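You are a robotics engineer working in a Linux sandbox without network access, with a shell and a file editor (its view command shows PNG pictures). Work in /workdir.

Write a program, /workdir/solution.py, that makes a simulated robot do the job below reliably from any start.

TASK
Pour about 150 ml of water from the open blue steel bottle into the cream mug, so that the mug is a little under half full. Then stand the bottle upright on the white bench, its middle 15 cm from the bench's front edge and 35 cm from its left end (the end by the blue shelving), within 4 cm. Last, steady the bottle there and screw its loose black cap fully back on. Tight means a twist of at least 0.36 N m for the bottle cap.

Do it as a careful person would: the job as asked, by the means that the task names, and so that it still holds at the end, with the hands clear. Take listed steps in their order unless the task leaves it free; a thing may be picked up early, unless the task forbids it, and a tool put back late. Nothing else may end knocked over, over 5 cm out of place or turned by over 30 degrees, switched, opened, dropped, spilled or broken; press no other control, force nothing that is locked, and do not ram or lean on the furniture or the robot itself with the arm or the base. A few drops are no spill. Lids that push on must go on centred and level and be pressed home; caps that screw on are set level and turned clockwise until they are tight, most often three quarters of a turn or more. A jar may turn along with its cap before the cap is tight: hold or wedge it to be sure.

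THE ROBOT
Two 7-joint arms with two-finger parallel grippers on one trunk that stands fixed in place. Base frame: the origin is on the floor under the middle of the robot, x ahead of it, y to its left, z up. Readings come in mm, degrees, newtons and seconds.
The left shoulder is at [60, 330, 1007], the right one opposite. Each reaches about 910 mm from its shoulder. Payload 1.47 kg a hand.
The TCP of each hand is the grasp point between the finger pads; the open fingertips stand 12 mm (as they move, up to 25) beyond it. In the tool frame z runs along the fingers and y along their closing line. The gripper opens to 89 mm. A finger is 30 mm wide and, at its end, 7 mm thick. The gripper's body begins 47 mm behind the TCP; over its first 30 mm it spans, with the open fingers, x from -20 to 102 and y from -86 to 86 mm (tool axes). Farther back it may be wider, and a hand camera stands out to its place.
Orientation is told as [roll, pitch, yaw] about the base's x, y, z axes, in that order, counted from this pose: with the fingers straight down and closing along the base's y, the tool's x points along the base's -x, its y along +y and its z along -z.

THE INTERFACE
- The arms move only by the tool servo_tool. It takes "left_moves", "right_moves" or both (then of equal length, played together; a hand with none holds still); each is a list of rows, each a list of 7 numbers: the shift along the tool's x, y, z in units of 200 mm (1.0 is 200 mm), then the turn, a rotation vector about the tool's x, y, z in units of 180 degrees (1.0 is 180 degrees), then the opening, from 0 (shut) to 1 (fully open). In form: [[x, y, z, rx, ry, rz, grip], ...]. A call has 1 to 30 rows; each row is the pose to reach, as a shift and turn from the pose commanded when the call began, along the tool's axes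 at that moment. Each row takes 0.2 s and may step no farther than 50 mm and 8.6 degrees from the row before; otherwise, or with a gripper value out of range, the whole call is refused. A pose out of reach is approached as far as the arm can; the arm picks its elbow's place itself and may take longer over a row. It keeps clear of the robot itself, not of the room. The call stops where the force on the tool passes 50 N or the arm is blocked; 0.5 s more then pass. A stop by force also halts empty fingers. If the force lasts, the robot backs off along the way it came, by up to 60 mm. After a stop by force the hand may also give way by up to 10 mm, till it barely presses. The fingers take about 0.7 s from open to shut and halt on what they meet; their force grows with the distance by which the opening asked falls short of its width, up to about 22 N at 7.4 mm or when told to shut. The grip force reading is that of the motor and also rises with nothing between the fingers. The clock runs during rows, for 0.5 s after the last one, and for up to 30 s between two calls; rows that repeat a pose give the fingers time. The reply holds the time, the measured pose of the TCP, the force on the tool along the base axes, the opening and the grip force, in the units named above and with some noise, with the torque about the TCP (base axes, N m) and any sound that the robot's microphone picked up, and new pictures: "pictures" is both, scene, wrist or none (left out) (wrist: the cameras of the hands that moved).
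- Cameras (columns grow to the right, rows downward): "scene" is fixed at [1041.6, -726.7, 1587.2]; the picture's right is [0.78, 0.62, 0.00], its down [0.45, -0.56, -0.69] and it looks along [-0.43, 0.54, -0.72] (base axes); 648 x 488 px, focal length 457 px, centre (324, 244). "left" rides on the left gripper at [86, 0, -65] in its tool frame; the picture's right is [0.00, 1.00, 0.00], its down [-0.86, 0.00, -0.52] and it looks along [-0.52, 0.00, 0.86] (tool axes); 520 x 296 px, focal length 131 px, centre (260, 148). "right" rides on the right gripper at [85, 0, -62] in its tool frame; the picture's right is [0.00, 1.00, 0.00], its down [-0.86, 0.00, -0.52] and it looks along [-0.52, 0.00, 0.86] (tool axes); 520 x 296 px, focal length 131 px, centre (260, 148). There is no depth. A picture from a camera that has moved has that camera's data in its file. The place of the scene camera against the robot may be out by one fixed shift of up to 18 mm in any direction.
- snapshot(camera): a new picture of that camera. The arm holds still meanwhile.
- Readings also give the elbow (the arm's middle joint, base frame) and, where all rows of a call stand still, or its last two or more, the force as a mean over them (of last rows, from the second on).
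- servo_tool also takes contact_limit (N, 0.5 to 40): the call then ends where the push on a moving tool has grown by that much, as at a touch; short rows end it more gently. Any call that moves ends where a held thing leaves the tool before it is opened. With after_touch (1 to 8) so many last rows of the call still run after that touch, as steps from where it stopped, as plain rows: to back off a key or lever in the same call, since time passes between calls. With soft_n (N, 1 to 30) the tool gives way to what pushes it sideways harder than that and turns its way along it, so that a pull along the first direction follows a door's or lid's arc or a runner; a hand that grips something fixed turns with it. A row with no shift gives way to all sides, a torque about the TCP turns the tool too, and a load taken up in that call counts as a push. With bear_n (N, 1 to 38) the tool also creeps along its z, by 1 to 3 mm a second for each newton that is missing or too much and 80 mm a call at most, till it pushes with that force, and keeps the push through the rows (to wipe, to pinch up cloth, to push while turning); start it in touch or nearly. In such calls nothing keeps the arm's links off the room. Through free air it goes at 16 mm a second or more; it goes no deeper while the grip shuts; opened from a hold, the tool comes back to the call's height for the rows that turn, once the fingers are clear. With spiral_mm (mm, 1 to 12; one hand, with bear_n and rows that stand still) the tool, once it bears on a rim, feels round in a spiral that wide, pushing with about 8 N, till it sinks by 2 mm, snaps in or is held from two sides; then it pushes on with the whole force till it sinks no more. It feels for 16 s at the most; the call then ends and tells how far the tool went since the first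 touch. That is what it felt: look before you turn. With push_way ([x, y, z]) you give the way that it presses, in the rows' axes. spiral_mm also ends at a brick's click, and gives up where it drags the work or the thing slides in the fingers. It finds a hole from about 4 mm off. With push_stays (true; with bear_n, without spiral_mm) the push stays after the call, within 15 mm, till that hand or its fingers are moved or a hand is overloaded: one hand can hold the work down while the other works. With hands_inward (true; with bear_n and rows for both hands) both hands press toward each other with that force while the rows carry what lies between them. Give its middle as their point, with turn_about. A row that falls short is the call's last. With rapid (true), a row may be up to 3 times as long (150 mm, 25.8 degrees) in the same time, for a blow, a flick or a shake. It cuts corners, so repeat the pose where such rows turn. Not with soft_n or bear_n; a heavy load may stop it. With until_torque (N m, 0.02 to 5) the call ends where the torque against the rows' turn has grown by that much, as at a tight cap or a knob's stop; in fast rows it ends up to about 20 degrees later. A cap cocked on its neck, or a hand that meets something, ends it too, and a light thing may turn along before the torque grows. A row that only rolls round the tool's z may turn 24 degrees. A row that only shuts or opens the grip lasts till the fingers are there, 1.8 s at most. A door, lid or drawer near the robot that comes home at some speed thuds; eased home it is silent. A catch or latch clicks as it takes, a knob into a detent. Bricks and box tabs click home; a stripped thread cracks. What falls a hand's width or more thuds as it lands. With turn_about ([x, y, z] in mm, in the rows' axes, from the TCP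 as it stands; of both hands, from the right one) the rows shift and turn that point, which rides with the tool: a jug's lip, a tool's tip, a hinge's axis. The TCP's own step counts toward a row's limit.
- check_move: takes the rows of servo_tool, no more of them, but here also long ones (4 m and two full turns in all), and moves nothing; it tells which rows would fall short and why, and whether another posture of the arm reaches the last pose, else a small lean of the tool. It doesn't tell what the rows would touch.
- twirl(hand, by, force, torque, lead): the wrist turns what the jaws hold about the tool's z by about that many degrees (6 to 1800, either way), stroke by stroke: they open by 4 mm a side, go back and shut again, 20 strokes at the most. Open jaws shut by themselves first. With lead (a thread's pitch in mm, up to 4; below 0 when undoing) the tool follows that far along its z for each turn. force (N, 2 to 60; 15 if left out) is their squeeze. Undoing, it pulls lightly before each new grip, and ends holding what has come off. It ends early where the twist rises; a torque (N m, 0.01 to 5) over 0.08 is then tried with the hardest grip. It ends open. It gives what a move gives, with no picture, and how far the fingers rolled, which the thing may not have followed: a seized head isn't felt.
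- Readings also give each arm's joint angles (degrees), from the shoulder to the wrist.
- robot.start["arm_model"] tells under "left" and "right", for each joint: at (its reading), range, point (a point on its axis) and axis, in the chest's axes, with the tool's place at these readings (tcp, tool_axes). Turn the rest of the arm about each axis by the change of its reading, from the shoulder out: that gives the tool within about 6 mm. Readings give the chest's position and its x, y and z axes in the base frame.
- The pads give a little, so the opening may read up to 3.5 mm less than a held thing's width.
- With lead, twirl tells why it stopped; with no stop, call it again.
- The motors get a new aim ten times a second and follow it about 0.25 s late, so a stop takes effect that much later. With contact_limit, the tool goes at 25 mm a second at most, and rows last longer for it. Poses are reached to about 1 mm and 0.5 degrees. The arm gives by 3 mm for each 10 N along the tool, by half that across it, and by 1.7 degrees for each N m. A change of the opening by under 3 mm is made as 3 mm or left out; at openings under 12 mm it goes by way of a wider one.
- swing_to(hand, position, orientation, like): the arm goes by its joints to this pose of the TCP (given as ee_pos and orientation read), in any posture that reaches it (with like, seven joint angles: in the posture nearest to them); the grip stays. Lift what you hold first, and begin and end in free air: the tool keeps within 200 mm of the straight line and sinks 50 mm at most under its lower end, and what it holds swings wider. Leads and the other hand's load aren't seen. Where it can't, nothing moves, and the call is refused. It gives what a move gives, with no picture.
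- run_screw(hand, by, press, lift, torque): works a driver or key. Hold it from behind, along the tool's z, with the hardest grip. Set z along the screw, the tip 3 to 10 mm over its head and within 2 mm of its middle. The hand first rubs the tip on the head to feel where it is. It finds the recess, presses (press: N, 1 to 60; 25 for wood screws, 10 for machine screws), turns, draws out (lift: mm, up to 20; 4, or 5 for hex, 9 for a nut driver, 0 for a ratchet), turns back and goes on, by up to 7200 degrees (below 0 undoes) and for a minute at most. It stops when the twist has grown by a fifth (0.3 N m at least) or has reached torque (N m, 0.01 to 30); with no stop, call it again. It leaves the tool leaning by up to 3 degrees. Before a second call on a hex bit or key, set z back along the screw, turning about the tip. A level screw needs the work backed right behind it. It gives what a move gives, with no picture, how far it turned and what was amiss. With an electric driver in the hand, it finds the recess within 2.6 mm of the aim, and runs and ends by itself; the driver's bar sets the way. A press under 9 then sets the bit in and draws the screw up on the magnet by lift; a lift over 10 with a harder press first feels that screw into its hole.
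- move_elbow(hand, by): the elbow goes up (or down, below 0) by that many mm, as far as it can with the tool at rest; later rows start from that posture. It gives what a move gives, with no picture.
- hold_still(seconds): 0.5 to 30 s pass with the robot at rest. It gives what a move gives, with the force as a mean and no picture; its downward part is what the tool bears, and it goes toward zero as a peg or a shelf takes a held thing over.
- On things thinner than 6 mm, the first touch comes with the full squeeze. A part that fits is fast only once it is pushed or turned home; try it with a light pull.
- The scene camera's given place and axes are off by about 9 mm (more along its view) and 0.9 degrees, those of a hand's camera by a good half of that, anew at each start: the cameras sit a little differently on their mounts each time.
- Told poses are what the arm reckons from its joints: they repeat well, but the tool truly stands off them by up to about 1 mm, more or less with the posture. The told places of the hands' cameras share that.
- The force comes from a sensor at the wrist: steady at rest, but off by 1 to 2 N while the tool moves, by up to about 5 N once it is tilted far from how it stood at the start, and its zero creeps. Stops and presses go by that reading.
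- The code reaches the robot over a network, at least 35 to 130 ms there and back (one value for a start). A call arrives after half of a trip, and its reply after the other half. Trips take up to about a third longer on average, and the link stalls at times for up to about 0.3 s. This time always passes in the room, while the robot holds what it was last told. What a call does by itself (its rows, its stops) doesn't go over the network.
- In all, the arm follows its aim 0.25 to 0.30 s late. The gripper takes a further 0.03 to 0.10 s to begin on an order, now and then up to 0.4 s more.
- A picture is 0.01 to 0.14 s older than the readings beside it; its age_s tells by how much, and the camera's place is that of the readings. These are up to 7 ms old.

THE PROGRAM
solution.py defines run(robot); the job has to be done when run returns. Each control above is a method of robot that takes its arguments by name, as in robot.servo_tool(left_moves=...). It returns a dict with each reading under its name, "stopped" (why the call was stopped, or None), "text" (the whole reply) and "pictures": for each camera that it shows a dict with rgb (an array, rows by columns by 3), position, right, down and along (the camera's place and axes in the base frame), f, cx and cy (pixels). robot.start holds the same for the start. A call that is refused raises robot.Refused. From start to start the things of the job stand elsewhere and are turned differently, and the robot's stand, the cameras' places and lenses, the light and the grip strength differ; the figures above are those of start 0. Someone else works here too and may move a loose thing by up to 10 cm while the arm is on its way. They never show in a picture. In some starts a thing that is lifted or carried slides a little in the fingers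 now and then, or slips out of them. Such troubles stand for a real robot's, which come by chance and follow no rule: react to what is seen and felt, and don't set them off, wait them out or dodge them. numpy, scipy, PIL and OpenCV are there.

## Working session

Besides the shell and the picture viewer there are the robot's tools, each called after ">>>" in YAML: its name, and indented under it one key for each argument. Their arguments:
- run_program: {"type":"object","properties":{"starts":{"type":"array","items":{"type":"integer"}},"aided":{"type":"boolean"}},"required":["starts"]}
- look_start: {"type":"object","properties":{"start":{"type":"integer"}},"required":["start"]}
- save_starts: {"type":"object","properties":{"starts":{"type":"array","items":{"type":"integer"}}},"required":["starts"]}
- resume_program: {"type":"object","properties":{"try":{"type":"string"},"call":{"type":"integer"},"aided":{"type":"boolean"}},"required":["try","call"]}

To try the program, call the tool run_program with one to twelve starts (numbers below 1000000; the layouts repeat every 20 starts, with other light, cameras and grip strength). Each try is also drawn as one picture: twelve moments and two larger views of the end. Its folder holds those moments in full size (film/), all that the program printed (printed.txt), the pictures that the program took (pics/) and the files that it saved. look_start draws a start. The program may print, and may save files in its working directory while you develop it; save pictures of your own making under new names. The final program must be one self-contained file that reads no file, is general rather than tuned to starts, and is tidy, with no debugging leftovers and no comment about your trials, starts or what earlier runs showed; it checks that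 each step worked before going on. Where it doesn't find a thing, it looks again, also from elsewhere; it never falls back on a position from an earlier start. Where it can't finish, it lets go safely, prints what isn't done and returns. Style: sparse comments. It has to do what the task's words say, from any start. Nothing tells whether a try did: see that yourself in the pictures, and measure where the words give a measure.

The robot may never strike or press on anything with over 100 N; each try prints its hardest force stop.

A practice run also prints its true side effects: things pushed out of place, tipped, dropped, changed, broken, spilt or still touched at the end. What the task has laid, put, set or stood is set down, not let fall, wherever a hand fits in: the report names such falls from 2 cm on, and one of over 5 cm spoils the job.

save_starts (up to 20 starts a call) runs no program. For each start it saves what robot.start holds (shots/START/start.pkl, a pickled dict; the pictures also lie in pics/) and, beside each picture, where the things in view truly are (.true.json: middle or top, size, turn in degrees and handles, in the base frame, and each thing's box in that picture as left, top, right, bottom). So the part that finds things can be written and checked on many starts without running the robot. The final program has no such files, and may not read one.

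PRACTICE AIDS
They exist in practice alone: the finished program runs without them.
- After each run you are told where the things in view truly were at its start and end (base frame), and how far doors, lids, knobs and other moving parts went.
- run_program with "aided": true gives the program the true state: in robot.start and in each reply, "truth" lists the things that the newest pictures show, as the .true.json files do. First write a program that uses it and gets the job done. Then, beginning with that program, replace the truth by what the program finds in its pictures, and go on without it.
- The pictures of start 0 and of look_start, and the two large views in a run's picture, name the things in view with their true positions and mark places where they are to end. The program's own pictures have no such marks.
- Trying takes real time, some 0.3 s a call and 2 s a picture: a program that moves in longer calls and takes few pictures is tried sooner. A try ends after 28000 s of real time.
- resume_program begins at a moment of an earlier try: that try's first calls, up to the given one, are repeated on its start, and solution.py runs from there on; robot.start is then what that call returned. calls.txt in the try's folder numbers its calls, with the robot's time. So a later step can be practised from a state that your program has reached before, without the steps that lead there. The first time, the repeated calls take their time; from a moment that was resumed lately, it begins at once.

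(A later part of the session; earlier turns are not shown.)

```bash
cd /workdir; cat src/e_see.py src/e_truth.py src/z_dev.py
```

```text
# ---------------------------------------------------------------- pictures

def ramp(x, zero, one):
    return np.clip((x - zero) / (one - zero), 0, 1)


def white_of(rgb):
    """The bench's colour in a picture: its bright, nearly grey part."""
    pixels = rgb[::3, ::3].reshape(-1, 3)
    low, high = pixels.min(axis=1), pixels.max(axis=1)
    level = np.median(pixels[low >= np.percentile(low, 85)])
    pale = pixels[(low > 0.6 * level) & (high < 250) & (low > 0.8 * high)]
    return level * (np.median(pale / pale.mean(axis=1, keepdims=True), axis=0) if len(pale) > 50 else np.ones(3))


class Camera:
    """How a camera truly sits against its told place: a shift and a turn in its own axes."""
    DOUBT = np.array([4.0, 4.0, 9.0, 0.5, 0.5, 0.5])

    def __init__(self):
        self.mount = np.zeros(6)

    def calibrate(self, views):
        """Find the mount at which the rays to the same feature meet, from picture to picture."""
        features = [view.features() for view in views]
        first, second = [], []
        for (a, (rays_a, keys_a)), (b, (rays_b, keys_b)) in itertools.combinations(zip(views, features), 2):
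            if min(len(keys_a), len(keys_b)) < 10 or np.linalg.norm(a.told[0] - b.told[0]) < 30:
                continue
            cost = 1 - keys_a @ keys_b.T
            best, two = cost.argmin(axis=1), np.partition(cost, 1, axis=1)
            good = (cost.argmin(axis=0)[best] == np.arange(len(best))) & (two[:, 0] < 0.7 * two[:, 1])
            first.append((a, rays_a[good]))
            second.append((b, rays_b[best[good]]))

        def misses(mount):
            out = []
            for (a, rays_a), (b, rays_b) in zip(first, second):
                (eye_a, A), (eye_b, B) = a.pose(mount), b.pose(mount)
                base = unit(eye_b - eye_a)
                line_a, line_b = np.cross(base, rays_b @ B.T) @ A, np.cross(rays_a @ A.T, base) @ B
                size = np.sqrt(np.sum(line_a[:, :2] ** 2 + line_b[:, :2] ** 2, axis=1))
                out.append(np.sum(rays_a * line_a, axis=1) / size * a.f)
            return np.concatenate([np.zeros(0), *out])

        near = np.abs(misses(np.zeros(6))) < 8
        mount = np.zeros(6)
        for scale in (5, 1.2):
            mount = least_squares(lambda m: np.r_[misses(m)[near] / 0.35, m / self.DOUBT], mount,
                                  loss="cauchy", f_scale=scale).x
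        self.mount = mount
        return int(np.sum(np.abs(misses(mount)) < 1))


class View:
    """One picture: its geometry, how much each pixel looks like each thing, and where the robot hides the room."""
    BODY_ROWS = 0.84

    def __init__(self, picture, camera, balls):
        self.camera, self.balls, self.f = camera, balls, picture["f"]
        self.centre = np.array([picture["cx"], picture["cy"]]) - 0.5
        self.told = (np.array(picture["position"], float),
                     np.column_stack([picture["right"], picture["down"], picture["along"]]))
        self.raw = np.asarray(picture["rgb"], np.uint8)
        smooth = cv2.GaussianBlur(self.raw.astype(np.float32), (0, 0), 0.7)
        self.rgb = (smooth / white_of(smooth)).astype(np.float32)
        red, green, blue = np.moveaxis(np.log(self.rgb + 0.04), 2, 0)
        light, warm, fresh = (red + green + blue) / 3, red - blue, green - (red + blue) / 2
        grey = ramp(np.abs(warm), 0.16, 0.08)
        self.likeness = {
            "bench": grey * ramp(light, -0.85, -0.55),
            "cap": grey * ramp(light, -0.55, -0.85),
            "bottle": np.maximum(ramp(warm, -0.12, -0.3), ramp(light, -2.2, -2.6) * ramp(warm, 0.0, -0.15)),
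            "mug": ramp(warm, 0.05, 0.14) * ramp(warm, 0.5, 0.38) * ramp(light, -1.5, -1.1) * ramp(fresh, 0.0, 0.03),
        }
        self.contrast = {"bench": light, "cap": -light, "bottle": -0.6 * red - warm, "mug": 3 * warm}
        self.aim()

    def shade(self, name):
        return self.rgb @ np.float32({"bench": (1,1,1), "cap": (-1,-1,-1), "bottle": (-1,0,0.3), "mug": (0.5,0.5,-1)}[name])

    def pose(self, mount):
        eye, axes = self.told
        return eye + axes @ mount[:3], axes @ rotvec(np.radians(mount[3:]))

    def aim(self):
        """Take over the camera's mount, and work out the depth at which each pixel meets the robot."""
        self.eye, self.axes = self.pose(self.camera.mount)
        rows, columns = self.raw.shape[:2]
        rays = self.rays(np.moveaxis(np.mgrid[:columns, :rows].T, 2, 2)).astype(np.float32)
        lengths = np.linalg.norm(rays, axis=2)
        self.cover = np.full((rows, columns), 1e4, np.float32)
        for centre, radius in zip((self.balls[:, :3] - self.eye) @ self.axes, self.balls[:, 3]):
            along = rays @ centre / lengths
            hit = (along > 0) & (along ** 2 > centre @ centre - radius ** 2) & (centre @ centre > (radius + 8) ** 2)
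            self.cover[hit] = np.minimum(self.cover[hit], (along[hit] - radius) / lengths[hit])
        self.cover[int(self.BODY_ROWS * rows):] = 0

    def rays(self, pixels):
        flat = (pixels - self.centre) / self.f
        return np.concatenate([flat, np.ones_like(flat[..., :1])], axis=-1)

    def project(self, points):
        local = (points - self.eye) @ self.axes
        return local[..., :2] / np.maximum(local[..., 2:], 1.0) * self.f + self.centre, local[..., 2]

    @staticmethod
    def sample(layer, pixels):
        flat = np.clip(pixels, -9, 9999).astype(np.float32).reshape(-1, pixels.shape[-2], 2)
        parts = [cv2.remap(layer, flat[i:i + 30000], None, cv2.INTER_LINEAR) for i in range(0, len(flat), 30000)]
        return np.concatenate(parts).reshape(pixels.shape[:-1])

    def shows(self, pixels, depth):
        inside = np.all((pixels > 1) & (pixels < np.array(self.raw.shape[1::-1]) - 2), axis=-1)
        return inside & (depth > 10) & (self.sample(self.cover, pixels) > depth)

    def features(self):
        """Rays and descriptors of features, found in the picture as it would look from straight above."""
        size, mm = 640, 1.8
        ahead = self.eye + self.axes[:, 2] * (self.eye[2] - BENCH_Z) / max(-self.axes[2, 2], 0.7)
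        corner = at_height(ahead, BENCH_Z) - (size * mm / 2, size * mm / 2, 0)

        def on_bench(at):
            return corner + mm * (at[..., :1] * Y + at[..., 1:] * X)

        pixels, depth = self.project(on_bench(np.mgrid[:size, :size].T))
        grey = cv2.remap(cv2.cvtColor(self.raw, cv2.COLOR_RGB2GRAY), pixels.astype(np.float32), None, cv2.INTER_CUBIC)
        mask = cv2.erode(self.shows(pixels, depth).astype(np.uint8), np.ones((13, 13)))
        sift = cv2.SIFT_create(1500, contrastThreshold=0.02, enable_precise_upscale=True)
        points, keys = sift.detectAndCompute(grey, mask)
        if keys is None:
            return np.zeros((0, 3)), np.zeros((0, 128))
        rays = self.rays(self.project(on_bench(np.array([point.pt for point in points])))[0])
        return rays, np.sqrt(keys / keys.sum(axis=1, keepdims=True))


# ---------------------------------------------------------------- finding things

class Shape:
    """A round thing, by the heights and radii of its profile."""

    def __init__(self, name, profile):
        self.name = name
        self.z, self.r = np.array(profile, float).T
        self.slope = np.diff(self.r) / np.diff(self.z)
        self.convex = np.r_[True, np.diff(self.slope) < 0, True]

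    def outline(self, eye, count):
        """Points of the outline seen from eye, in the thing's frame; their outward normals; the mm each stands for."""
        away, height = np.hypot(eye[..., :1], eye[..., 1:2]) + 1e-6, eye[..., 2:]
        seen = np.arccos(np.clip((self.r[:-1] + self.slope * (height - self.z[:-1])) / away, -1, 1))
        seen = np.concatenate([np.pi * (height < 0), seen, np.pi * (height > self.z[-1])], axis=-1)
        angle, z, r = np.repeat(seen, 2, axis=-1)[..., 1:-1], np.repeat(self.z, 2), np.repeat(self.r, 2)
        length = np.hypot(np.diff(z), np.diff(r)) + np.abs(np.diff(angle)) * r[1:]
        length[..., ::2] *= self.convex
        length[..., 1::2] *= np.sin(seen[..., 1:-1]) > 1e-3
        shares = (np.arange(count) + 0.5) / count

        def spread(corners):
            values = corners[..., :-1, None] + np.diff(corners)[..., None] * shares
            return np.tile(values.reshape(values.shape[:-2] + (-1,)), 2)

        angle, z, r = spread(angle), spread(z), spread(r)
        around = np.arctan2(eye[..., 1:2], eye[..., :1]) + angle * np.repeat((1, -1), len(z) // 2)
        radial = np.stack([np.cos(around), np.sin(around), np.zeros_like(around)], axis=-1)
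        rise = -(away * np.cos(angle) - r) * np.where(height > z, 1, -1)
        normals = unit(np.abs(height - z)[..., None] * radial + (rise[..., None] + 1e-9) * UP)
        return r[:, None] * radial + z[:, None] * UP, normals, np.tile(np.repeat(length, count, axis=-1), 2) / count

    def match(self, views, feet, frame=np.eye(3), margin=7.0):
        """For each place, how well the pictures show the thing's colour just inside its outline and not outside."""
        total, weight = np.zeros((2, len(feet)))
        for view in views:
            points, normals, length = self.outline((view.eye - feet) @ frame, 3)
            points, normals = points @ frame.T + feet[:, None], normals @ frame.T
            (inner, depth), (outer, _) = view.project(points - margin * normals), view.project(points + margin * normals)
            share = length / (length.sum(axis=1, keepdims=True) + 1) * view.shows(inner, depth) * view.shows(outer, depth)
            share *= ramp(np.linalg.norm(outer - inner, axis=-1), 0.5, 3.0)
            layer = view.likeness[self.name]
            total += np.sum(share * (view.sample(layer, inner) - view.sample(layer, outer)), axis=1)
            weight += share.sum(axis=1)
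        return total / (weight + 0.25)


def edges(view, name, points, normals, reach):
    """Search the picture along each normal for the thing's edge: its offset in mm, its clarity and the mm per pixel."""
    pixels, depth = view.project(points)
    step = view.project(points + normals)[0] - pixels
    mm = 1 / (np.linalg.norm(step, axis=1) + 1e-6)
    span = float(np.clip(np.median(reach / mm), 2.5, 25))
    offsets = np.arange(-math.ceil(span) - 2.5, math.ceil(span) + 2.6, 0.5)
    line = pixels[:, None] + offsets[:, None] * (step * mm[:, None])[:, None]
    shade, like = view.sample(view.shade(name), line), view.sample(view.likeness[name], line)
    drop = (shade[:, :-2] - shade[:, 2:])[:, 4:-4].clip(0)
    contrast = view.sample(view.contrast[name], line)
    score = (contrast[:, 3:-7] - contrast[:, 7:-3]).clip(0) * like[:, :-10] * (1 - 0.6 * like[:, 10:])
    offsets = offsets[5:-5]
    best = np.argmax(score * np.exp(-0.5 * (offsets / span) ** 2), axis=1)
    found = offsets[best]
    for _ in range(3):
        window = np.exp(-0.5 * (offsets - found[:, None]) ** 2) * (drop ** 2 + 1e-9)
        found = window @ offsets / window.sum(axis=1)
    visible = view.shows(line[:, 3], depth) & view.shows(line[:, -4], depth) & view.shows(pixels[:, None], depth[:, None])[:, 0]
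    clarity = ramp(score[np.arange(len(best)), best], 0.08, 0.3)
    return found * mm, clarity, mm, visible


class Fit:
    """Moves a model till its edges lie on those in the pictures.

    model(x, view) gives points, normals, lengths and each point's motion along its normal with x.
    """

    def __init__(self, name, views, model, doubt, reaches):
        self.x, doubt = np.zeros(len(doubt)), np.array(doubt, float)
        for reach in reaches:
            rows = []
            for view in views:
                points, normals, length, slopes = model(self.x, view)
                offset, clarity, mm, visible = edges(view, name, points, normals, reach)
                rows.append(np.c_[offset, clarity, mm, length, slopes][visible])
                whole = length.sum()
            rows = np.vstack(rows)
            (offset, clarity, mm, length), slopes = rows[:, :4].T, rows[:, 4:]
            step = np.zeros_like(self.x)
            for blur in np.linspace(reach / 2, 0, 6):
                miss = (offset - slopes @ step) / (0.6 * mm + 0.3 + blur)
                weight = clarity * np.minimum(length / mm / 6, 1) / (1 + miss ** 2) ** 2 / (0.5 * mm + 0.3) ** 2
                information = slopes.T * weight @ slopes + np.diag(doubt ** -2)
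                step = np.linalg.solve(information, slopes.T * weight @ offset - self.x / doubt ** 2)
            self.x = self.x + step
        self.doubt = np.sqrt(np.diag(np.linalg.inv(information)))
        self.seen = length.sum() / whole
        self.support = float(length @ (clarity * (np.abs(miss) < 2)) / (length.sum() + 1e-6))


def fit_thing(shape, views, foot, frame, doubt, reaches, pivot=0.0):
    """The thing's foot and frame; doubt holds how far it may be shifted along, and turned about, the frame's axes."""
    def pose(x):
        axes = frame @ rotvec(np.radians([*x[3:], 0]))
        return foot + frame @ x[:3] + pivot * (frame - axes)[:, 2], axes

    def model(x, view):
        origin, axes = pose(x)
        points, normals, length = shape.outline((view.eye - origin) @ axes, 14)
        slopes = np.c_[normals, np.radians(np.cross(points - pivot * UP, normals)[:, :2])]
        keep = length > 0.02
        return points[keep] @ axes.T + origin, normals[keep] @ axes.T, length[keep], slopes[keep]

    fit = Fit(shape.name, views, model, doubt, reaches)
    fit.foot, fit.frame = pose(fit.x)
    return fit


SHAPES = {shape.name: shape for shape in (
    Shape("bottle", ((0, 36.5), (155, 37.5), (190.5, 19.6), (BOTTLE_H, 19.6))),
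    Shape("mug", ((0, MUG_R), (MUG_H, MUG_R))),
    Shape("cap", ((0, 22.2), (CAP_H, 22.2))))}


def find_bench(views):
    """The bench's front left corner and heading, from where its white top ends."""
    cell, cells = 10.0, 300
    plane = at_height(np.insert((np.mgrid[:cells, :cells].T - cells / 2) * cell, 2, 0, axis=2), BENCH_Z)
    total, weight = np.zeros((2, cells, cells), np.float32)
    for view in views:
        pixels, depth = view.project(plane)
        share = view.shows(pixels, depth) * (400 / np.linalg.norm(plane - view.eye, axis=2)) ** 3
        total += share * (view.sample(view.likeness["bench"], pixels) - 0.5)
        weight += share
    white = total / (weight + 0.05)

    def whiteness(bench, u, v):
        return View.sample(white, bench.point(u[:, None], v[None])[..., :2] / cell + cells / 2)

    def rise(profile):
        steps = np.convolve(profile, np.repeat((1.0, -1.0), 6), "valid")
        return steps.max(), steps.argmax() + 5.5

    out, along = np.arange(100.0, 1000.0, cell), np.arange(-1200.0, 1200.0, cell)
    fronts = [(*rise(whiteness(Bench(np.zeros(3), yaw), out, along).sum(axis=1)), yaw) for yaw in range(-90, 91)]
    _, front, yaw = max(fronts)
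    front, square = out[0] + cell * front, Bench(np.zeros(3), float(yaw))
    _, end = rise(whiteness(square, front + np.arange(20.0, 300.0, cell), along).sum(axis=0))
    corner = square.point(front, along[0] + cell * end)

    def placed(x):
        return Bench(corner + x[0] * square.u + x[1] * square.v, yaw + x[2])

    def model(x, view):
        bench = placed(x)
        u, v = np.r_[np.zeros(90), np.arange(20.0, 470.0, 10.0)], np.r_[np.arange(20.0, 920.0, 10.0), np.zeros(45)]
        normals = -np.where((u == 0)[:, None], bench.u, bench.v)
        turned = np.radians(np.cross(bench.point(u, v) - bench.corner, normals)[:, 2])
        return bench.point(u, v), normals, np.full(len(u), 10.0), np.c_[normals @ square.u, normals @ square.v, turned]

    fit = Fit("bench", views, model, (30, 30, 3), (25, 12, 8))
    return placed(fit.x), fit


def find_thing(shape, views, bench, near=None):
    """The best place for a thing that stands on the bench's front strip, or near a known place."""
    if near is None:
        feet = bench.point(*np.meshgrid(np.arange(10.0, 390.0, 10.0), np.arange(10.0, 1250.0, 10.0))).reshape(-1, 3)
    else:
        feet = near + np.insert(np.mgrid[-140:141:7, -140:141:7].T.reshape(-1, 2), 2, 0, axis=1)
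        feet = feet[np.min(bench.coords(feet), axis=0) > 0]
    scores = shape.match(views, feet)
    fit = fit_thing(shape, views, feet[scores.argmax()], np.eye(3), (15, 15, 0.5, 0.05, 0.05), (12, 6, 4))
    fit.score = float(shape.match(views, fit.foot[None], margin=5.0)[0])
    far=np.linalg.norm(feet-fit.foot,axis=1)>45
    fit.second=scores[far].max(); fit.first=scores.max()
    return fit

# ---------------------------------------------------------------- aided eyes (development only)
import pickle
NAMES = {"bottle": "steel water bottle", "mug": "mug", "cap": "bottle cap"}


class Eyes:
    def __init__(self, link, arms):
        self.link, self.arms, self.log, self.truth = link, arms, [], {}
        self.keep("start", link.robot.start)

    def keep(self, tag, reply):
        for t in reply.get("truth", []):
            self.truth[t["name"]] = t
        entry = dict(tag=tag, pictures=reply["pictures"], truth=reply.get("truth", []), known=dict(self.truth),
                     state={k: v for k, v in self.link.last.items() if k not in ("pictures", "truth", "text")})
        with open("log.pkl", "ab") as f:
            pickle.dump(entry, f)
        return entry

    def look(self, camera, tag):
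        return self.keep(tag, self.link.call("snapshot", camera=camera))

    def centre(self, name):
        t = self.truth.get(NAMES[name])
        return None if t is None else np.array(t["centre"], float)

    def bench(self):
        b = self.truth["white bench front"]
        bench = Bench(np.zeros(3), b["yaw"] + 90)
        return Bench(np.array(b["top"]) - 135 * bench.u - 570 * bench.v, bench.yaw)

    def find(self, name):
        c = self.centre(name)
        t = self.truth.get(NAMES[name])
        if t is None or t["tilt"] > 8 or abs(t["foot_top_z"][0] - BENCH_Z) > 6:
            note("not standing", t)
            return None
        return at_height(c, BENCH_Z)

    def in_hand(self, name, arm):
        c = arm.R.T @ (self.centre(name) - arm.p)
        note("   in hand", name, c.round(1), "tilt", self.truth[NAMES[name]]["tilt"], "gap", arm.gap)
        return c



def note(*words):
    with open("notes.txt", "a") as f:
        print(*[np.round(w, 1) if isinstance(w, (np.ndarray, float)) else w for w in words], file=f)


def trace(name, arguments, reply):
    with open("trace.txt", "a") as f:
        print(name, {k: v for k, v in arguments.items() if "moves" not in k and k not in ("like", "position", "orientation")}, reply.get("time"),
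              *[(h[0], reply.get(h + "_ee_pos"), reply.get(h + "_force"), reply.get(h + "_finger_gap")) for h in HANDS],
              reply.get("stopped") or "", [l for l in reply.get("text", "").split("\n") if "sound" in l or "heard" in l] or "", file=f)
```

```bash
cd /workdir; cat src/f_job.py
```

```text
# ---------------------------------------------------------------- the job

POUR_HOLD, STEADY_HOLD = Hold((-118, 0, 0)), Hold((-92, 0, 0))
STAND_OFF = 85.0
CAP_GRIP_Z = 26.5               # TCP over the cap's lower edge
SEATED_DEPTH = 11.5
OPEN_HAND = hand_balls(FULL_GAP)
CAP_HAND = np.vstack([hand_balls(2 * CAP_R + 20), np.c_[ring(CAP_R - 8, 17, 6), np.full(6, 9.0)]])


class Job:
    def __init__(self, robot):
        self.link = Link(robot)
        self.arms = [Arm(self.link, hand) for hand in HANDS]
        self.eyes = Eyes(self.link, self.arms)
        self.bench, self.places = None, {}
        self.poured, self.hold, self.weight = 0.0, None, None

    @property
    def time(self):
        return self.link.last["time"]

    @property
    def spot(self):
        return self.bench.point(*SPOT)

    def other(self, arm):
        return self.arms[arm is self.arms[0]]

    def room(self, arm, *without, alone=False):
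        posts = [post for name, p in self.places.items() if name not in without for post in posts_of(name, p)]
        balls = self.other(arm).balls()
        return Room(self.bench, posts, balls[:1] if alone else balls)

    # ---- free motion

    def rise(self, arm):
        if arm.p[2] < HOVER_Z - 10:
            arm.move(at_height(arm.p, HOVER_Z))

    def go(self, arm, plan):
        arm.swing(plan["posture"])
        arm.move(*plan.pose("entry"))

    def park(self, arm):
        if apart(arm.p, arm.home) > 20:
            routes = arm.routes().branch(yaw=range(0, 360, 45))
            self.go(arm, routes.enter(arm.home, tool_axes(routes["yaw"]), self.room(arm), OPEN_HAND).choice())

    # ---- looking round

    def tour(self, arm, centre):
        """Pictures from several sides and heights round a place."""
        out = float(bearing(centre - arm.shoulder))
        stops = [((-20, 0, 60), 110, 100), ((30, 60, 0), 140, 125), ((30, -50, 50), 180, 135),
                 ((-10, -60, -10), 215, 105), ((20, 50, 20), 250, 115)]
        poses = [(centre + turn(UP, out) @ shift, tool_axes(out + yaw, dip)) for shift, yaw, dip in stops]
        room = self.room(arm)
        routes = arm.routes().enter(*poses[0], room, OPEN_HAND)
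        reached = poses[:1]
        for pose in poses[1:]:
            with contextlib.suppress(Setback):
                routes = routes.best().move("stop", *pose, room, OPEN_HAND, 4)
                reached.append(pose)
        self.go(arm, routes.choice())
        views = []
        note("tour", arm.hand, len(reached))
        for pose in reached:
            arm.move(*pose, mm=38, deg=6.5)
            views.append(self.eyes.look(arm.hand, "tour"))
        return views

    def survey(self):
        centres = [at_height(arm.p + 130 * unit(arm.p - arm.shoulder), HOVER_Z) for arm in self.arms]
        for arm, centre in zip(self.arms, centres):
            self.park(self.other(arm))
            self.tour(arm, centre)
        self.eyes.look("scene", "survey")
        self.bench = self.eyes.bench()
        self.places = {name: self.eyes.find(name) for name in NAMES}
        note("survey", self.time, *self.places.values())

    # ---- routes

    def to_bottle(self, routes, arm, hold, alone=False):
        bottle = self.places["bottle"]
        room, near = self.room(arm, alone=alone), self.room(arm, "bottle", alone=alone)
        routes = routes.branch(grasp=bearing(bottle - arm.shoulder) + np.arange(-120, 121, 15))
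        p, R = hold.upright(bottle, routes["grasp"])
        routes = routes.enter(at_height(p - STAND_OFF * R[..., 2], HOVER_Z), R, room, OPEN_HAND)
        p, R = routes.pose("entry")
        routes = routes.move("before", at_height(p, BENCH_Z - hold.foot[0]), R, room, OPEN_HAND, 5)
        return routes.move("grasp", *hold.upright(bottle, routes["grasp"]), near, OPEN_HAND, 2).best(60)

    def carry(self, routes, name, place, yaw, hold, room, steps):
        """Up to one of two heights, and across at that height."""
        routes.notes.update({name + " to": np.broadcast_to(place, (len(routes.q), 3)), name + " yaw": yaw})
        routes = routes.branch(height=(CARRY_LOW, CARRY_HIGH))
        routes.cost += 0.2 * (routes["height"] > CARRY_LOW)
        p, R, _, _ = routes.kin.forward(routes.q)
        foot = at_height(p + R @ hold.foot, BENCH_Z + routes["height"])
        routes = routes.move(name + " lift", *hold.upright(foot, bearing(R[..., 2])), room, hold.balls, 1)
        foot = at_height(routes[name + " to"], BENCH_Z + routes["height"])
        return routes.move(name, *hold.upright(foot, routes[name + " yaw"]), room, hold.balls, steps)

    def to_mug(self, routes, arm, hold, alone=False):
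        room, mug = self.room(arm, "bottle", alone=alone), self.places["mug"]
        routes = routes.branch(side=(-1, 1), swivel=np.arange(-90, 91, 22.5))
        routes.notes["yaw"] = bearing(routes.kin.forward(routes.q)[1][..., 2]) + routes["swivel"]
        tilts, places, axes = (np.array(both) for both in zip(hold.pouring(-1), hold.pouring(1)))

        def pose(routes, i):
            side, about = (routes["side"] > 0).astype(int), turn(UP, routes["yaw"])
            return mug + apply(about, places[side, i]), about @ axes[side, i]

        p, R = pose(routes, 0)
        routes = self.carry(routes, "beside", p + R @ hold.foot, routes["yaw"], hold, room, 7).best(400)
        routes = routes.move("ready", *pose(routes, 0), room, hold.balls, 1)
        routes.notes["upright"] = routes.q
        routes = routes.follow([pose(routes, i) for i in range(10, 101, 10)], room, hold.balls).best(40)
        routes.q = routes["upright"]
        return routes

    def to_spot(self, routes, arm, hold, alone=False):
        room = self.room(arm, "bottle", alone=alone)
        routes = routes.branch(stand=bearing(self.spot - arm.shoulder) + np.arange(-75, 76, 15))
        routes = self.carry(routes, "over", self.spot, routes["stand"], hold, room, 9).best(80)
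        routes = routes.move("down", *hold.upright(self.spot, routes["stand"]), room, OPEN_HAND, 1)
        p, R = routes.pose("down")
        routes = routes.move("away", p - STAND_OFF * R[..., 2], R, room, OPEN_HAND, 2)
        p, R = routes.pose("away")
        return routes.move("up", at_height(p, HOVER_Z), R, room, OPEN_HAND, 4)

    def to_cap(self, routes, arm, alone=False):
        cap, room = self.places["cap"], self.room(arm, "cap", alone=alone)
        routes = routes.branch(yaw=np.arange(-180, 180, 20))
        above = cap + 0.25 * (arm.shoulder - cap)
        routes = routes.enter(at_height(above, HOVER_Z), tool_axes(routes["yaw"]), room, CAP_HAND)
        routes = routes.move("above", cap + 265 * UP, tool_axes(routes["yaw"]), room, CAP_HAND, 3)
        routes.notes["aloft"] = routes.q
        routes = routes.move("cap", cap + (CAP_GRIP_Z + 15) * UP, tool_axes(routes["yaw"]), room, CAP_HAND, 6)
        routes.q = routes["aloft"]
        routes = routes.best(40).branch(swivel=np.arange(-90, 91, 45))
        aside = at_height(arm.home + 0.3 * (self.places["bottle"] - arm.home), HOVER_Z)
        return routes.move("aside", aside, tool_axes(routes["yaw"] + routes["swivel"]), room, CAP_HAND, 8).best(40)

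    def to_neck(self, routes, arm, alone=False):
        neck, room = self.places["bottle"] + BOTTLE_H * UP, self.room(arm, "cap", "bottle", alone=alone)
        routes = routes.branch(swivel=np.arange(-120, 121, 20))
        routes.notes["yaw"] = bearing(-routes.kin.forward(routes.q)[1][..., 0]) + routes["swivel"]
        R = tool_axes(routes["yaw"])
        look = neck + 35 * unit(at_height(arm.shoulder - neck, 0)) - 15 * R[..., 0] + 80 * UP
        routes = routes.move("look", look, R, room, CAP_HAND, 8)
        routes = routes.move("neck", neck + (CAP_GRIP_Z + 12) * UP, tool_axes(routes["yaw"]), room, CAP_HAND, 2)
        routes.cost += 0.3 * shortfall(175 - np.abs(routes.q[:, 6]), 110, 0)
        return routes

    def to_steady(self, arm, capping, alone=False):
        """Routes to a low grip on the bottle that leave room for the other arm in its capping posture."""
        routes = self.to_bottle(arm.routes(), arm, STEADY_HOLD, alone)
        room = Room(self.bench, [], self.other(arm).balls(capping.q[0]))
        routes.cost += routes.strain(routes.q, room, OPEN_HAND)
        return routes

    def cheapest(self, plan_of):
        plans = []
        for arm in self.arms:
            try:
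                plans.append((plan_of(arm), arm))
            except Setback:
                continue
        note("   costs", [(arm.hand, round(float(plan.cost), 2)) for plan, arm in plans])
        if not plans:
            raise Setback("neither arm has a safe way")
        return min(plans, key=lambda pair: pair[0].cost)

    # ---- the bottle

    def grip_bottle(self, arm, plan, hold):
        """Come up to the bottle in steps, looking at each, and shut the fingers. Returns the empty hand's load."""
        arm.grip(1.0)
        self.go(arm, plan)
        self.eyes.look(arm.hand, "hover")
        self.expect("bottle", 25)
        loads = []
        for back in (STAND_OFF, 55, 28, 0):
            p, R = hold.upright(self.places["bottle"], plan["grasp"])
            arm.move(p - back * R[:, 2], R, mm=30 if back == STAND_OFF else 12)
            loads.append(arm.weigh())
            self.eyes.look(arm.hand, f"approach {back:.0f}")
            self.expect("bottle", 25 if back == STAND_OFF else 6)
        arm.grip(0.0)
        if abs(arm.gap - 2 * BOTTLE_R + 1.5) > 4:
            raise Setback("the fingers missed the bottle")
        return np.mean(loads)

    def expect(self, name, within):
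        place = self.eyes.find(name)
        if place is None:
            raise Setback(f"the {name} is not in sight")
        shift, self.places[name] = apart(place, self.places[name]), place
        if shift > within:
            note("   MOVED", name, shift, self.time)
            raise Setback(f"the {name} has moved")

    def take_bottle(self, to_pour):
        hold = POUR_HOLD

        def plan_of(arm, alone=True):
            routes = self.to_bottle(arm.routes(), arm, hold, alone)
            if to_pour:
                routes = self.to_mug(routes, arm, hold, alone)
            return self.to_spot(routes, arm, hold, alone).choice()

        arm = self.cheapest(plan_of)[1]
        self.park(self.other(arm))
        plan = plan_of(arm, False)
        note("take", arm.hand, plan.cost, plan["grasp"], plan["posture"])
        tare = self.grip_bottle(arm, plan, hold)
        self.hold = hold
        loads = []
        for step in (12, 8, 8):
            arm.move(arm.p + step * UP, mm=10)
            loads.append(arm.weigh())
        self.weight = np.mean(loads) - tare
        note("weight", round(self.weight, 2) * 100, loads, tare)
        self.check_hold(arm)
        if np.ptp(loads) > 0.7 or self.weight < 2.5 or abs(self.hold.foot[0] - hold.foot[0]) > 12:
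            raise Setback("the bottle slid in the fingers")
        return arm

    def check_hold(self, arm):
        self.eyes.look(arm.hand, "held")
        c = self.eyes.in_hand("bottle", arm)
        if abs(arm.gap - 2 * BOTTLE_R + 1.5) > 4:
            raise Setback("the bottle has left the hand")
        self.hold = Hold(c - X * BOTTLE_H / 2)

    def bring_to_mug(self, arm):
        for _ in range(3):
            plan = self.to_spot(self.to_mug(arm.routes(), arm, self.hold), arm, self.hold).choice()
            note("to mug", plan.cost, plan["side"], plan["yaw"], plan.pose("beside")[0])
            for name in ("beside lift", "beside", "ready"):
                arm.move(*plan.pose(name), mm=20, deg=4)
            self.check_hold(arm)
            try:
                self.expect("mug", 12)
                return plan
            except Setback:
                continue
        raise Setback("the mug does not stay in sight")

    def pour(self, arm):
        plan = self.bring_to_mug(arm)
        tilts, places, axes = self.hold.pouring(plan["side"])
        about, mug = turn(UP, plan["yaw"]), self.places["mug"]
        water, wanted, before = Water(self.weight, self.time), POUR_ML - self.poured, self.poured
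        record = []

        def tilt():
            return math.degrees(math.acos(min((arm.R @ self.hold.axis)[2], 1.0)))

        def pose(angle):
            at = np.interp(angle, tilts, np.arange(len(tilts)))
            i = min(int(at), len(tilts) - 2)
            R = axes[i] @ turn(UP, plan["side"] * (at - i))
            return mug + about @ (places[i] + (at - i) * (places[i + 1] - places[i])), about @ R

        def tip_to(angle, pace):
            start = tilt()
            steps = np.linspace(start, angle, math.ceil(abs(angle - start) / pace + 1e-6) + 1)[1:]
            try:
                arm.follow([pose(a) for a in steps])
            finally:
                water.run(self.time - 0.25 - 0.2 * len(steps), start)
                water.run(self.time - 0.25, start, tilt())
                water.moved()
                record.append(("move", self.time, start, tilt(), len(steps)))
                self.poured = before + water.poured

        def weigh():
            load = arm.weigh()
            water.run(self.time - 0.25, tilt())
            water.weighed(load)
            record.append(("weigh", self.time, tilt(), load, water.poured))

        tip_to(40, 4)
        self.eyes.look(arm.hand, "tilted"); self.eyes.in_hand("bottle", arm)
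        rest = water.tilt_for(0, 3) - 4
        tip_to(rest, 3)
        self.eyes.look(arm.hand, "tilted"); self.eyes.in_hand("bottle", arm)
        for _ in range(3):
            for nudge in (-1, 1):
                weigh()
                tip_to(tilt() + nudge, 3)
            if wanted - water.poured < 6:
                break
            for _ in range(60):
                weigh()
                flow, missing = water.mean(water.flow(tilt())), wanted - water.poured
                if missing < 0.9 * flow + 1 or tilt() > 112:
                    break
                step = water.tilt_for(np.clip(missing / 2.5, 5, 14), 1) - tilt()
                if step > 0.9 and (record[-2][0] == "weigh" or flow < 2):
                    tip_to(tilt() + min(step, 3.5), 4)
            tip_to(min(tilt(), water.tilt_for(0, 0)) - 8, 4)
            for nudge in (-1, 1):
                weigh()
                tip_to(tilt() + nudge, 3)
        self.eyes.look(arm.hand, "tilted"); self.eyes.in_hand("bottle", arm)
        for i in range(6):
            weigh(); tip_to(tilt() + (-1) ** (i + 1), 3)
        tip_to(0, 4)
        pickle.dump(dict(weight=self.weight, record=record, hand=arm.hand, side=plan["side"]), open("pour.pkl", "wb"))
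        note("poured", self.poured, "fill", water.mean(water.fill), "prior", (self.weight - 1.6) / 0.00981,
             "rate", 100 * water.mean(water.rate), self.time)
        self.weight -= water.poured * Water.N_PER_ML
        self.check_hold(arm)

    def stand_bottle(self, arm):
        plan = self.to_spot(arm.routes(), arm, self.hold).choice()
        note("to spot", plan.cost, plan["stand"], plan.pose("over")[0])
        arm.move(*plan.pose("over lift"), mm=20, deg=4)
        arm.move(*plan.pose("over"), mm=20, deg=4)
        self.check_hold(arm)
        p, R = self.hold.upright(self.spot, plan["stand"])
        arm.move(p + 20 * UP, R, mm=15)
        self.set_down(arm, p)

    def set_down(self, arm, p):
        if not arm.touch(p - 15 * UP, 3):
            raise Setback("the bottle did not meet the bench")
        note("down", arm.p - p, self.time)
        self.places["bottle"] = at_height(arm.p + arm.R @ self.hold.foot, BENCH_Z)
        self.let_go(arm)
        self.eyes.look(arm.hand, "stood")
        self.rise(arm)
        self.expect("bottle", 15)

    def let_go(self, arm):
        arm.grip(1.0)
        self.hold = None
        arm.move(arm.p - STAND_OFF * arm.R[:, 2], mm=15)

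    # ---- the cap

    def take_cap(self):
        def plan_of(arm, alone=True):
            plan = self.to_neck(self.to_cap(arm.routes(), arm, alone), arm, alone).choice()
            if alone:
                plan.cost += self.to_steady(self.other(arm), plan, True).choice().cost
            return plan

        arm = self.cheapest(plan_of)[1]
        self.park(self.other(arm))
        plan = plan_of(arm, False)
        note("cap", arm.hand, plan.cost, plan["posture"])
        arm.grip(0.75)
        self.go(arm, plan)
        R = plan.pose("cap")[1]
        for height in (265, 130, 65, CAP_GRIP_Z):
            arm.move(self.places["cap"] + height * UP, R, mm=30 if height > 100 else 15)
            self.eyes.look(arm.hand, f"cap {height:.0f}")
            self.expect("cap", 20 if height > 60 else 4)
        arm.grip(0.0)
        if abs(arm.gap - 2 * CAP_R + 0.5) > 3:
            raise Setback("the fingers missed the cap")
        arm.move(arm.p + 30 * UP, mm=15)
        self.eyes.look(arm.hand, "cap held"); self.eyes.in_hand("cap", arm)
        arm.move(*plan.pose("above"))
        arm.move(*plan.pose("aside"))
        self.eyes.look(arm.hand, "cap held"); self.eyes.in_hand("cap", arm)
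        return arm, plan

    def screw_cap(self, arm, plan):
        other = self.other(arm)
        del self.places["cap"]
        way = self.to_steady(other, plan).choice()
        note("steady", way.cost, way["grasp"], way["posture"])
        self.grip_bottle(other, way, STEADY_HOLD)
        aside = arm.p, arm.R
        plan = self.to_neck(arm.routes(), arm).choice()
        note("neck", plan.cost, plan["yaw"], plan.q)
        self.eyes.look(other.hand, "steadied")
        R = plan.pose("neck")[1]
        neck = self.eyes.find("bottle") + BOTTLE_H * UP
        arm.move(*plan.pose("look"))
        self.eyes.look(arm.hand, "neck")
        c = self.eyes.in_hand("cap", arm) + CAP_H / 2 * UP
        target = neck - R @ c
        arm.move(target + 12 * UP, R, mm=15)
        arm.move(target + 4 * UP, R, mm=5)
        self.eyes.look(arm.hand, "neck over"); self.eyes.look(other.hand, "neck over side")
        still = [(arm.p, arm.R)] * 12
        arm.servo(still, bear_n=6)
        note("pressed", arm.p - target, self.time)
        if target[2] - arm.p[2] < 7:
            arm.move(target + 3 * UP, R, mm=5)
            reply = arm.servo([(arm.p, arm.R)] * 12, bear_n=6, spiral_mm=3)
            note("spiral", arm.p - target, arm.reading("force"), reply["stopped"], self.time)
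            arm.link.call("servo_tool", **{arm.hand + "_moves": [[0.0] * 7] * 6}, soft_n=1)
            note("soft", arm.p - target, arm.reading("force"), arm.reading("orientation"), self.time)
        self.eyes.look(other.hand, "seated side")
        for _ in range(2):
            reply = self.link.call("twirl", hand=arm.hand, by=720, force=20, torque=0.58, lead=4)
            note("twirl", arm.p - target, reply["stopped"], reply.get("fingers rolled"), reply.get("strokes"), arm.gap,
                 reply.get("sound"), self.time)
        self.eyes.look(other.hand, "tight side")
        arm.opening = arm.gap / FULL_GAP
        arm.move(arm.p + 25 * UP, mm=12)
        arm.move(*plan.pose("look"))
        self.eyes.look(arm.hand, "capped")
        arm.move(*aside)
        self.let_go(other)
        self.eyes.look(other.hand, "done")
        self.rise(other)
        self.eyes.look("scene", "done")
        note("end", self.eyes.truth["bottle cap"], self.time)

    def recover(self):
        for arm in self.arms:
            self.eyes.look(arm.hand, "recover")
            if arm.p[2] < HOVER_Z - 10:
                if abs(arm.R[2, 2]) < 0.5:
                    if arm.opening < 0.5 and arm.gap > 30:
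                        arm.touch(arm.p - 50 * UP, 3)
                    self.let_go(arm)
                    self.eyes.look(arm.hand, "recover")
                self.rise(arm)
                self.eyes.look(arm.hand, "recover")
        self.eyes.look("scene", "recover")
        self.places = {name: self.eyes.find(name) for name in NAMES}
        note("now", *self.places.values())
        return all(p is not None for p in self.places.values())

    def do(self):
        self.survey()
        stood = False
        for _ in range(5):
            try:
                if not stood:
                    arm = self.take_bottle(self.poured < 135)
                    if self.poured < 135:
                        self.pour(arm)
                    self.stand_bottle(arm)
                    stood = True
                self.screw_cap(*self.take_cap())
                return
            except Setback as setback:
                note("SETBACK", setback, self.time)
                if not self.recover():
                    return


def run(robot):
    Job(robot).do()
```

```bash
cd /workdir; cat dev/see.py dev/p8.py dev/p10.py dev/p13.py dev/p9.py; cat dev/fake.py dev/fk.sh; ls runs; du -sh runs; df -h /workdir
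```

```text
import sys,time,os
from logs import *
import lay
for f in ('a_geom','b_plan','e_see'): exec(open(f'/workdir/src/{f}.py').read())
np.set_printoptions(precision=2,suppress=True,linewidth=200)
NAMES={"bottle": "steel water bottle", "mug": "mug", "cap": "bottle cap"}
class Run:
    def __init__(s,d):
        s.d=d; s.L=readlog(d); st=s.L[0]['state']; s.name=d.split('/')[-1]
        s.kin={h:Kinematics(st['arm_model'][h],np.array(st['chest position'],float)) for h in HANDS}
        s.cams={h:Camera() for h in HANDS+('scene',)}
    def tool(s,e,h): return np.array(e['state'][h+'_ee_pos']),from_rpy(e['state'][h+'_orientation'])
    def balls(s,e):
        out=[]
        for h in HANDS:
            p,R,links=s.kin[h].links(np.array(e['state'][h+'_joint angles'],float)[None])
            out+=[links[0],carried(hand_balls(e['state'][h+'_finger_gap']),*s.tool(e,h))]
        return np.vstack(out)
    def views(s,tags,hand=None):
        out=[]
        for e in s.L:
            if e['tag'] in tags:
                for h,p in e['pictures'].items():
                    if h==hand or (hand is None and h!='scene'):
                        v=View(p,s.cams[h],s.balls(e)); v.e=e; v.hand=h; out.append(v)
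        return out
    def load(s,which=0):
        M=pickle.load(open('/tmp/mounts2.pkl','rb'))
        for h in HANDS:
            if (s.d,h) in M: s.cams[h].mount=M[s.d,h][which]
        return s
def good(pat='01[124]'): return [d for d in runs(pat) if '336' not in d]
def true_foot(e,n):
    t=e['known'][NAMES[n]]; c=np.array(t['centre'],float)
    if n=='mug': c=c-19*heading(t['yaw'])
    return at_height(c,760)
def true_bench(r):
    c,u,v=lay.bench(r.L[11]['known']); return Bench(c,float(bearing(u)))
def tuned(d):
    r=Run(d).load(1); F=pickle.load(open('/tmp/fing.pkl','rb'))
    for h in HANDS:
        e=[e for e in r.L if e['tag']=='tour' and h in e['pictures']][0]; p,R=r.tool(e,h); pic=e['pictures'][h]
        r.cams[h].mount[:3]-=np.array([pic['right'],pic['down'],pic['along']])@R@(F[d,h]-(0.67,0,-2.03))
    return r
def draw(v,sh,f,reach=2,sc=2,im=None):
    im=cv2.resize(((v.raw/255.)**0.7*255).astype(np.uint8),None,fx=sc,fy=sc,interpolation=cv2.INTER_CUBIC) if im is None else im
    P,N,L=sh.outline((v.eye-f.foot)@f.frame,14); k=L>0.02; P,N=P[k]@f.frame.T+f.foot,N[k]@f.frame.T
    o,c,mm,vis=edges(v,sh.name,P,N,reach)
    for a,b,cc,s in zip(v.project(P)[0],v.project(P+o[:,None]*N)[0],c,vis):
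        if np.abs(a).max()>2000: continue
        cv2.circle(im,tuple(((a+.5)*sc-.5).round().astype(int).tolist()),1,(255,0,0) if s else (120,120,120),-1)
        if s and cc>0.3: cv2.circle(im,tuple(((b+.5)*sc-.5).round().astype(int).tolist()),1,(0,255,0),-1)
    return im
from see import *
import collections
def pad(gap,eye):
    y=gap/2
    E=[((-15,y,-25),(-15,y,7),(0,-1,0)),((-11,y,12),(11,y,12),(0,-1,0)),((15,y+2.5,12),(15,y+5.5,12),(0,0,1)),((15,y+7,9),(15,y+7,-3),(0,1,0))]
    P=np.vstack([np.linspace(a,b,10) for a,b,n in E]); N=np.repeat([n for *_,n in E],10,0).astype(float); T=np.repeat([np.subtract(a,b) for a,b,n in E],10,0)
    L=np.linalg.norm(T,axis=1)/10*2
    m=np.array([1,-1,1]); P,N,T,L=np.vstack([P,P*m]),np.vstack([N,N*m]),np.vstack([T,T*m]),np.r_[L,L]
    n=unit(np.cross(T,P-eye)); n*=np.sign(np.sum(n*N,1))[:,None]
    return P,n,L
res=[]; out={}
for d in good():
    r=Run(d).load(int(sys.argv[1]))
    for h in HANDS:
        V=r.views(('start','tour'),h)
        for v in V:
            v.cover[:]=1e4; v.p,v.R=r.tool(v.e,h); v.likeness['cap']=ramp(v.contrast['cap'],0.7,1.1)
        P,N,L=pad(88.8,v.R.T@(v.eye-v.p))
        def model(x,v): return (P+x)@v.R.T+v.p,N@v.R.T,L,N
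        f=Fit('cap',V,model,(3,3,3),(6,3,2))
        offs=[]
        for v in V:
            o,c,mm,vis=edges(v,'cap',*model(f.x,v)[:2],2); offs.append(np.where((c>0.9)&(np.abs(o)<2),o,np.nan))
        o=np.nanmedian(offs,0).reshape(2,4,10)
        res.append(np.r_[f.x,np.nanmean(o,2).ravel()]); out[d,h]=f.x
        print(r.name,h[0],f.x,f.doubt,round(f.support,2),np.nanmean(o,2).ravel())
res=np.array(res); print(np.nanmean(res,0),np.nanstd(res,0)); pickle.dump(out,open('/tmp/fing.pkl','wb'))
from see import *
H=Hold((-118,0,0)); sh=SHAPES['bottle']; E=[]
def held_bottle(v,p,R):
    fr=R@H.frame; hs=np.arange(80,190,0.5)
    front=heading(np.linspace(-45,45,9))
    def warm(r,z): return v.sample(v.contrast['mug'],v.project(p+(r*front+(z-hs)[:,None,None]*UP)@fr.T)[0]).mean(1)/3
    sc=warm(23,191.5)-np.maximum(warm(19.6,198),warm(23.5,183))
    h=hs[sc.argmax()]
    f=fit_thing(sh,[v],p-h*fr[:,2],fr,(3,0.7,2,1.5,3),eval(sys.argv[1]),pivot=h)
    return f,sc.max(),h,sc[np.abs(hs-h)>6].max()
for d in good():
    r=tuned(d)
    for v in r.views(('held','tilted')):
        p,R=r.tool(v.e,v.hand); t=v.e['known'][NAMES['bottle']]; c=R.T@(np.array(t['centre'])-p)
        f,s,h,s2=held_bottle(v,p,R)
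        ce=R.T@(f.foot+106.5*f.frame[:,2]-p); tl=np.degrees(np.arccos(f.frame[2,2]))
        E.append(np.r_[ce-c,tl-t['tilt'],f.support,s,s2,f.seen,106.5-h-c[0]])
        if np.abs(E[-1][:4]).max()>3: print(r.name,v.e['tag'],c.round(0),E[-1],h,f.x)
E=np.array(E); print(E.mean(0),E.std(0),E.min(0),E.max(0),sep='\n')
from see import *
import collections
sh=SHAPES['bottle']; ims=[]; S=collections.defaultdict(list)
capb=np.c_[ring(12,17,6),np.full(6,15.0)]
for d in good():
    r=tuned(d); b=true_bench(r); V=r.views(('neck','neck over'))[:2]
    if len(V)<2: continue
    for v in V:
        p,R=r.tool(v.e,v.hand); v.balls=np.vstack([v.balls,carried(capb,p,R)]); v.aim()
    t=true_foot(V[0].e,'bottle'); top=t+213*UP; 
    for key,vs in (('neck',V[:1]),('over',V[1:]),('both',V)):
      for tl in (0.05,1.0):
        f=fit_thing(sh,vs,t+(1.5,-1,0),np.eye(3),(5,5,0.3,tl,tl),(4,3,2,1.5),pivot=92)
        S[key,tl].append(np.r_[R.T@(f.foot+213*f.frame[:,2]-top),f.x[3:],f.support])
    ims+=[draw(v,sh,f,2,sc=3)[90:700,500:1060] for v in V]
for k,a in S.items(): print(k,np.mean(a,0),np.std(a,0))
sheet(ims[:8],4,0.85)
from see import *
import collections
CAPF=np.diag([1.,-1,-1]); F=pickle.load(open('/tmp/fing.pkl','rb'))
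which=1
for capr,use in ((23,0),(23,1),(22.5,1),(22.2,1)):
  SHAPES['cap']=Shape('cap',((0,capr),(18,capr)))
  S=collections.defaultdict(list)
  for d in good():
    r=Run(d).load(which); b=true_bench(r)
    for h in HANDS:
        v=r.views(('tour',),h)[0]; p,R=r.tool(v.e,h)
        if use: r.cams[h].mount[:3]-=v.told[1].T@R@(F[d,h]-(0.67,0,-2.03))
    for v in r.views(('cap 265','cap 130','cap 65')):
        p,R=r.tool(v.e,v.hand); t=b.point(70.,450.); f=fit_thing(SHAPES['cap'],[v],t,np.eye(3),(9,9,.1,.05,.05),(6,3,2)); S[v.e['tag']].append(R.T@(f.foot-t))
    for k,v in enumerate(r.views(('cap held','neck'))[:3]):
        p,R=r.tool(v.e,v.hand); t=v.e['known'][NAMES['cap']]; c=R.T@(np.array(t['centre'])-p)
        f=fit_thing(SHAPES['cap'],[v],p+R@(0,0,26.5),R@CAPF,(3,3,3,0.3,1),(6,3,2))
        ce=R.T@(f.foot+9*f.frame[:,2]-p)
        if f.support>0.5: S['held',k].append(np.r_[ce-c,ce[1]])
        if v.e['tag']=='neck':
            tb=true_foot(v.e,'bottle'); g=find_thing(SHAPES['bottle'],[v],b,tb); S['neck'].append(R.T@(g.foot-tb))
            S['neck-cap'].append(R.T@(g.foot-tb)+c)
  print(capr,use)
  for k,a in S.items(): print('  ',k,len(a),np.mean(a,0),np.std(a,0))
"""kinematic stand-in for the robot, to test planning offline"""
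import sys,time,os
sys.path.insert(0,'/workdir/dev')
from lay import *
os.makedirs('/tmp/fk%d'%os.getpid());os.chdir('/tmp/fk%d'%os.getpid())
exec(open('/workdir/solution.py').read())
np.set_printoptions(precision=1,suppress=True,linewidth=200)
class Fake:
    class Refused(Exception): pass
    def __init__(s,i,T=None):
        st,T0=load(i); s.T=T or T0; s.start=dict(st); s.t=0
        for t in s.T.values(): t.setdefault('tilt',0); t.setdefault('foot_top_z',[760,0])
        s.T['bottle cap']['name']='bottle cap'
        s.start['truth']=list(s.T.values())
        s.k={h:Kinematics(st['arm_model'][h],np.array(st['chest position'])) for h in HANDS}
        s.q={h:np.array([st[h+'_joint angles']]) for h in HANDS}; s.gap={h:89 for h in HANDS}; s.held={}; s.V=340
    def pose(s,h):
        p,R,_,_=s.k[h].forward(s.q[h]); return p[0],R[0]
    def reply(s,**kw):
        o=dict(time=s.t,stopped=None,pictures={})
        for h in HANDS:
            p,R=s.pose(h)
            o.update({h+'_ee_pos':p,h+'_orientation':to_rpy(R),h+'_finger_gap':s.gap[h],h+'_joint angles':s.q[h][0],h+'_mean force':[0,0,0]})
            if h in s.held:
                n,c=s.held[h]; s.T[n]['centre']=list(p+R@c)
                if 'water' in n:
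                    th=np.degrees(np.arccos(np.clip(R[2,0],-1,1)))
                    if th>20: s.V-=0.6*0.35*np.interp(s.V,Water.holds(th,Water.HEADS),Water.HEADS)**1.5
                    o[h+'_mean force']=[0,0,-1.6-s.V*.00981]
        o['truth']=[dict(t) for t in s.T.values()]; o.update(kw); return o
    def servo_tool(s,left_moves=None,right_moves=None,**kw):
        h='left' if left_moves else 'right'; rows=np.array(left_moves or right_moves); p0,R0=s.pose(h)
        d=np.diff(np.vstack([np.zeros(7),rows]),axis=0)
        assert np.linalg.norm(d[:,:3],axis=1).max()<=0.25 and len(rows)<=30
        Rs=rotvec(np.vstack([np.zeros(3),rows[:,3:6]])*np.pi); assert np.degrees(np.linalg.norm(logrot(Rs[1:]@Rs[:-1].swapaxes(1,2)),axis=1)).max()<8.6
        if 'contact_limit' in kw: rows=rows[:int(len(rows)*.57)]
        if 'bear_n' in kw: rows[:,2]+=15/200
        for r in rows:
            q,m=s.k[h].solve(s.q[h],(p0+R0@r[:3]*200)[None],(R0@rotvec(r[3:6]*np.pi))[None],4); s.q[h]=np.clip(q,s.k[h].low,s.k[h].high); s.t+=.2
        s.t+=.5; g=rows[-1,6]*89; p,R=s.pose(h)
        if g>50: s.held.pop(h,None)
        for n,w in(('bottle cap',45.6),('steel water bottle',74.5)):
            c=R.T@(np.array(s.T[n]['centre'])-p)
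            if g<w and np.linalg.norm(c)<30 and h not in s.held: s.held[h]=(n,c)
        s.gap[h]=(45.6 if 'cap' in s.held[h][0] else 74.5) if h in s.held else g
        return s.reply(stopped='touch' if 'contact_limit' in kw else None)
    def swing_to(s,hand,position,orientation,like): s.q[hand]=np.array([like]); s.t+=2; return s.reply()
    def hold_still(s,seconds): s.t+=seconds; return s.reply()
    def snapshot(s,camera): return s.reply()
    def twirl(s,hand,**kw): s.held.pop(hand,None); s.gap[hand]=68; return s.reply()
if __name__=='__main__':
  for i in map(int,sys.argv[1:]):
    print('=====',i); t=time.time(); f=Fake(i)
    try: run(f)
    except Exception as e:
        import traceback; traceback.print_exc()
    print('V',f.V,'real',time.time()-t)
(OMP_NUM_THREADS=1 python3 -u fake.py $(seq 0 9) > /tmp/f0.txt 2>&1 &  OMP_NUM_THREADS=1 python3 -u fake.py $(seq 10 19) > /tmp/f1.txt 2>&1; wait); rm -rf /tmp/fk[0-9]*; cat /tmp/f0.txt /tmp/f1.txt | grep -v "in hand\|weight\|poured\|down\|twirl\|pressed\|^end\|survey\|^now\|^to spot\|tour .* 5\|^V" | cut -c1-150
002_start16
003_start0
004_start0
005_start0
006_start0
007_start0
008_start0
009_start0
010_start0
011_start0
011_start1
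012_start10
012_start11
012_start12
012_start13
012_start2
012_start3
012_start4
012_start5
012_start6
012_start7
012_start8
012_start9
013_start3
014_start112
014_start14
014_start15
014_start16
014_start17
014_start18
014_start19
014_start23
014_start230
014_start336
014_start45
014_start67
947M	runs
Filesystem      Size  Used Avail Use% Mounted on
/dev/vda        252G  2.4G   79G   3% /
```

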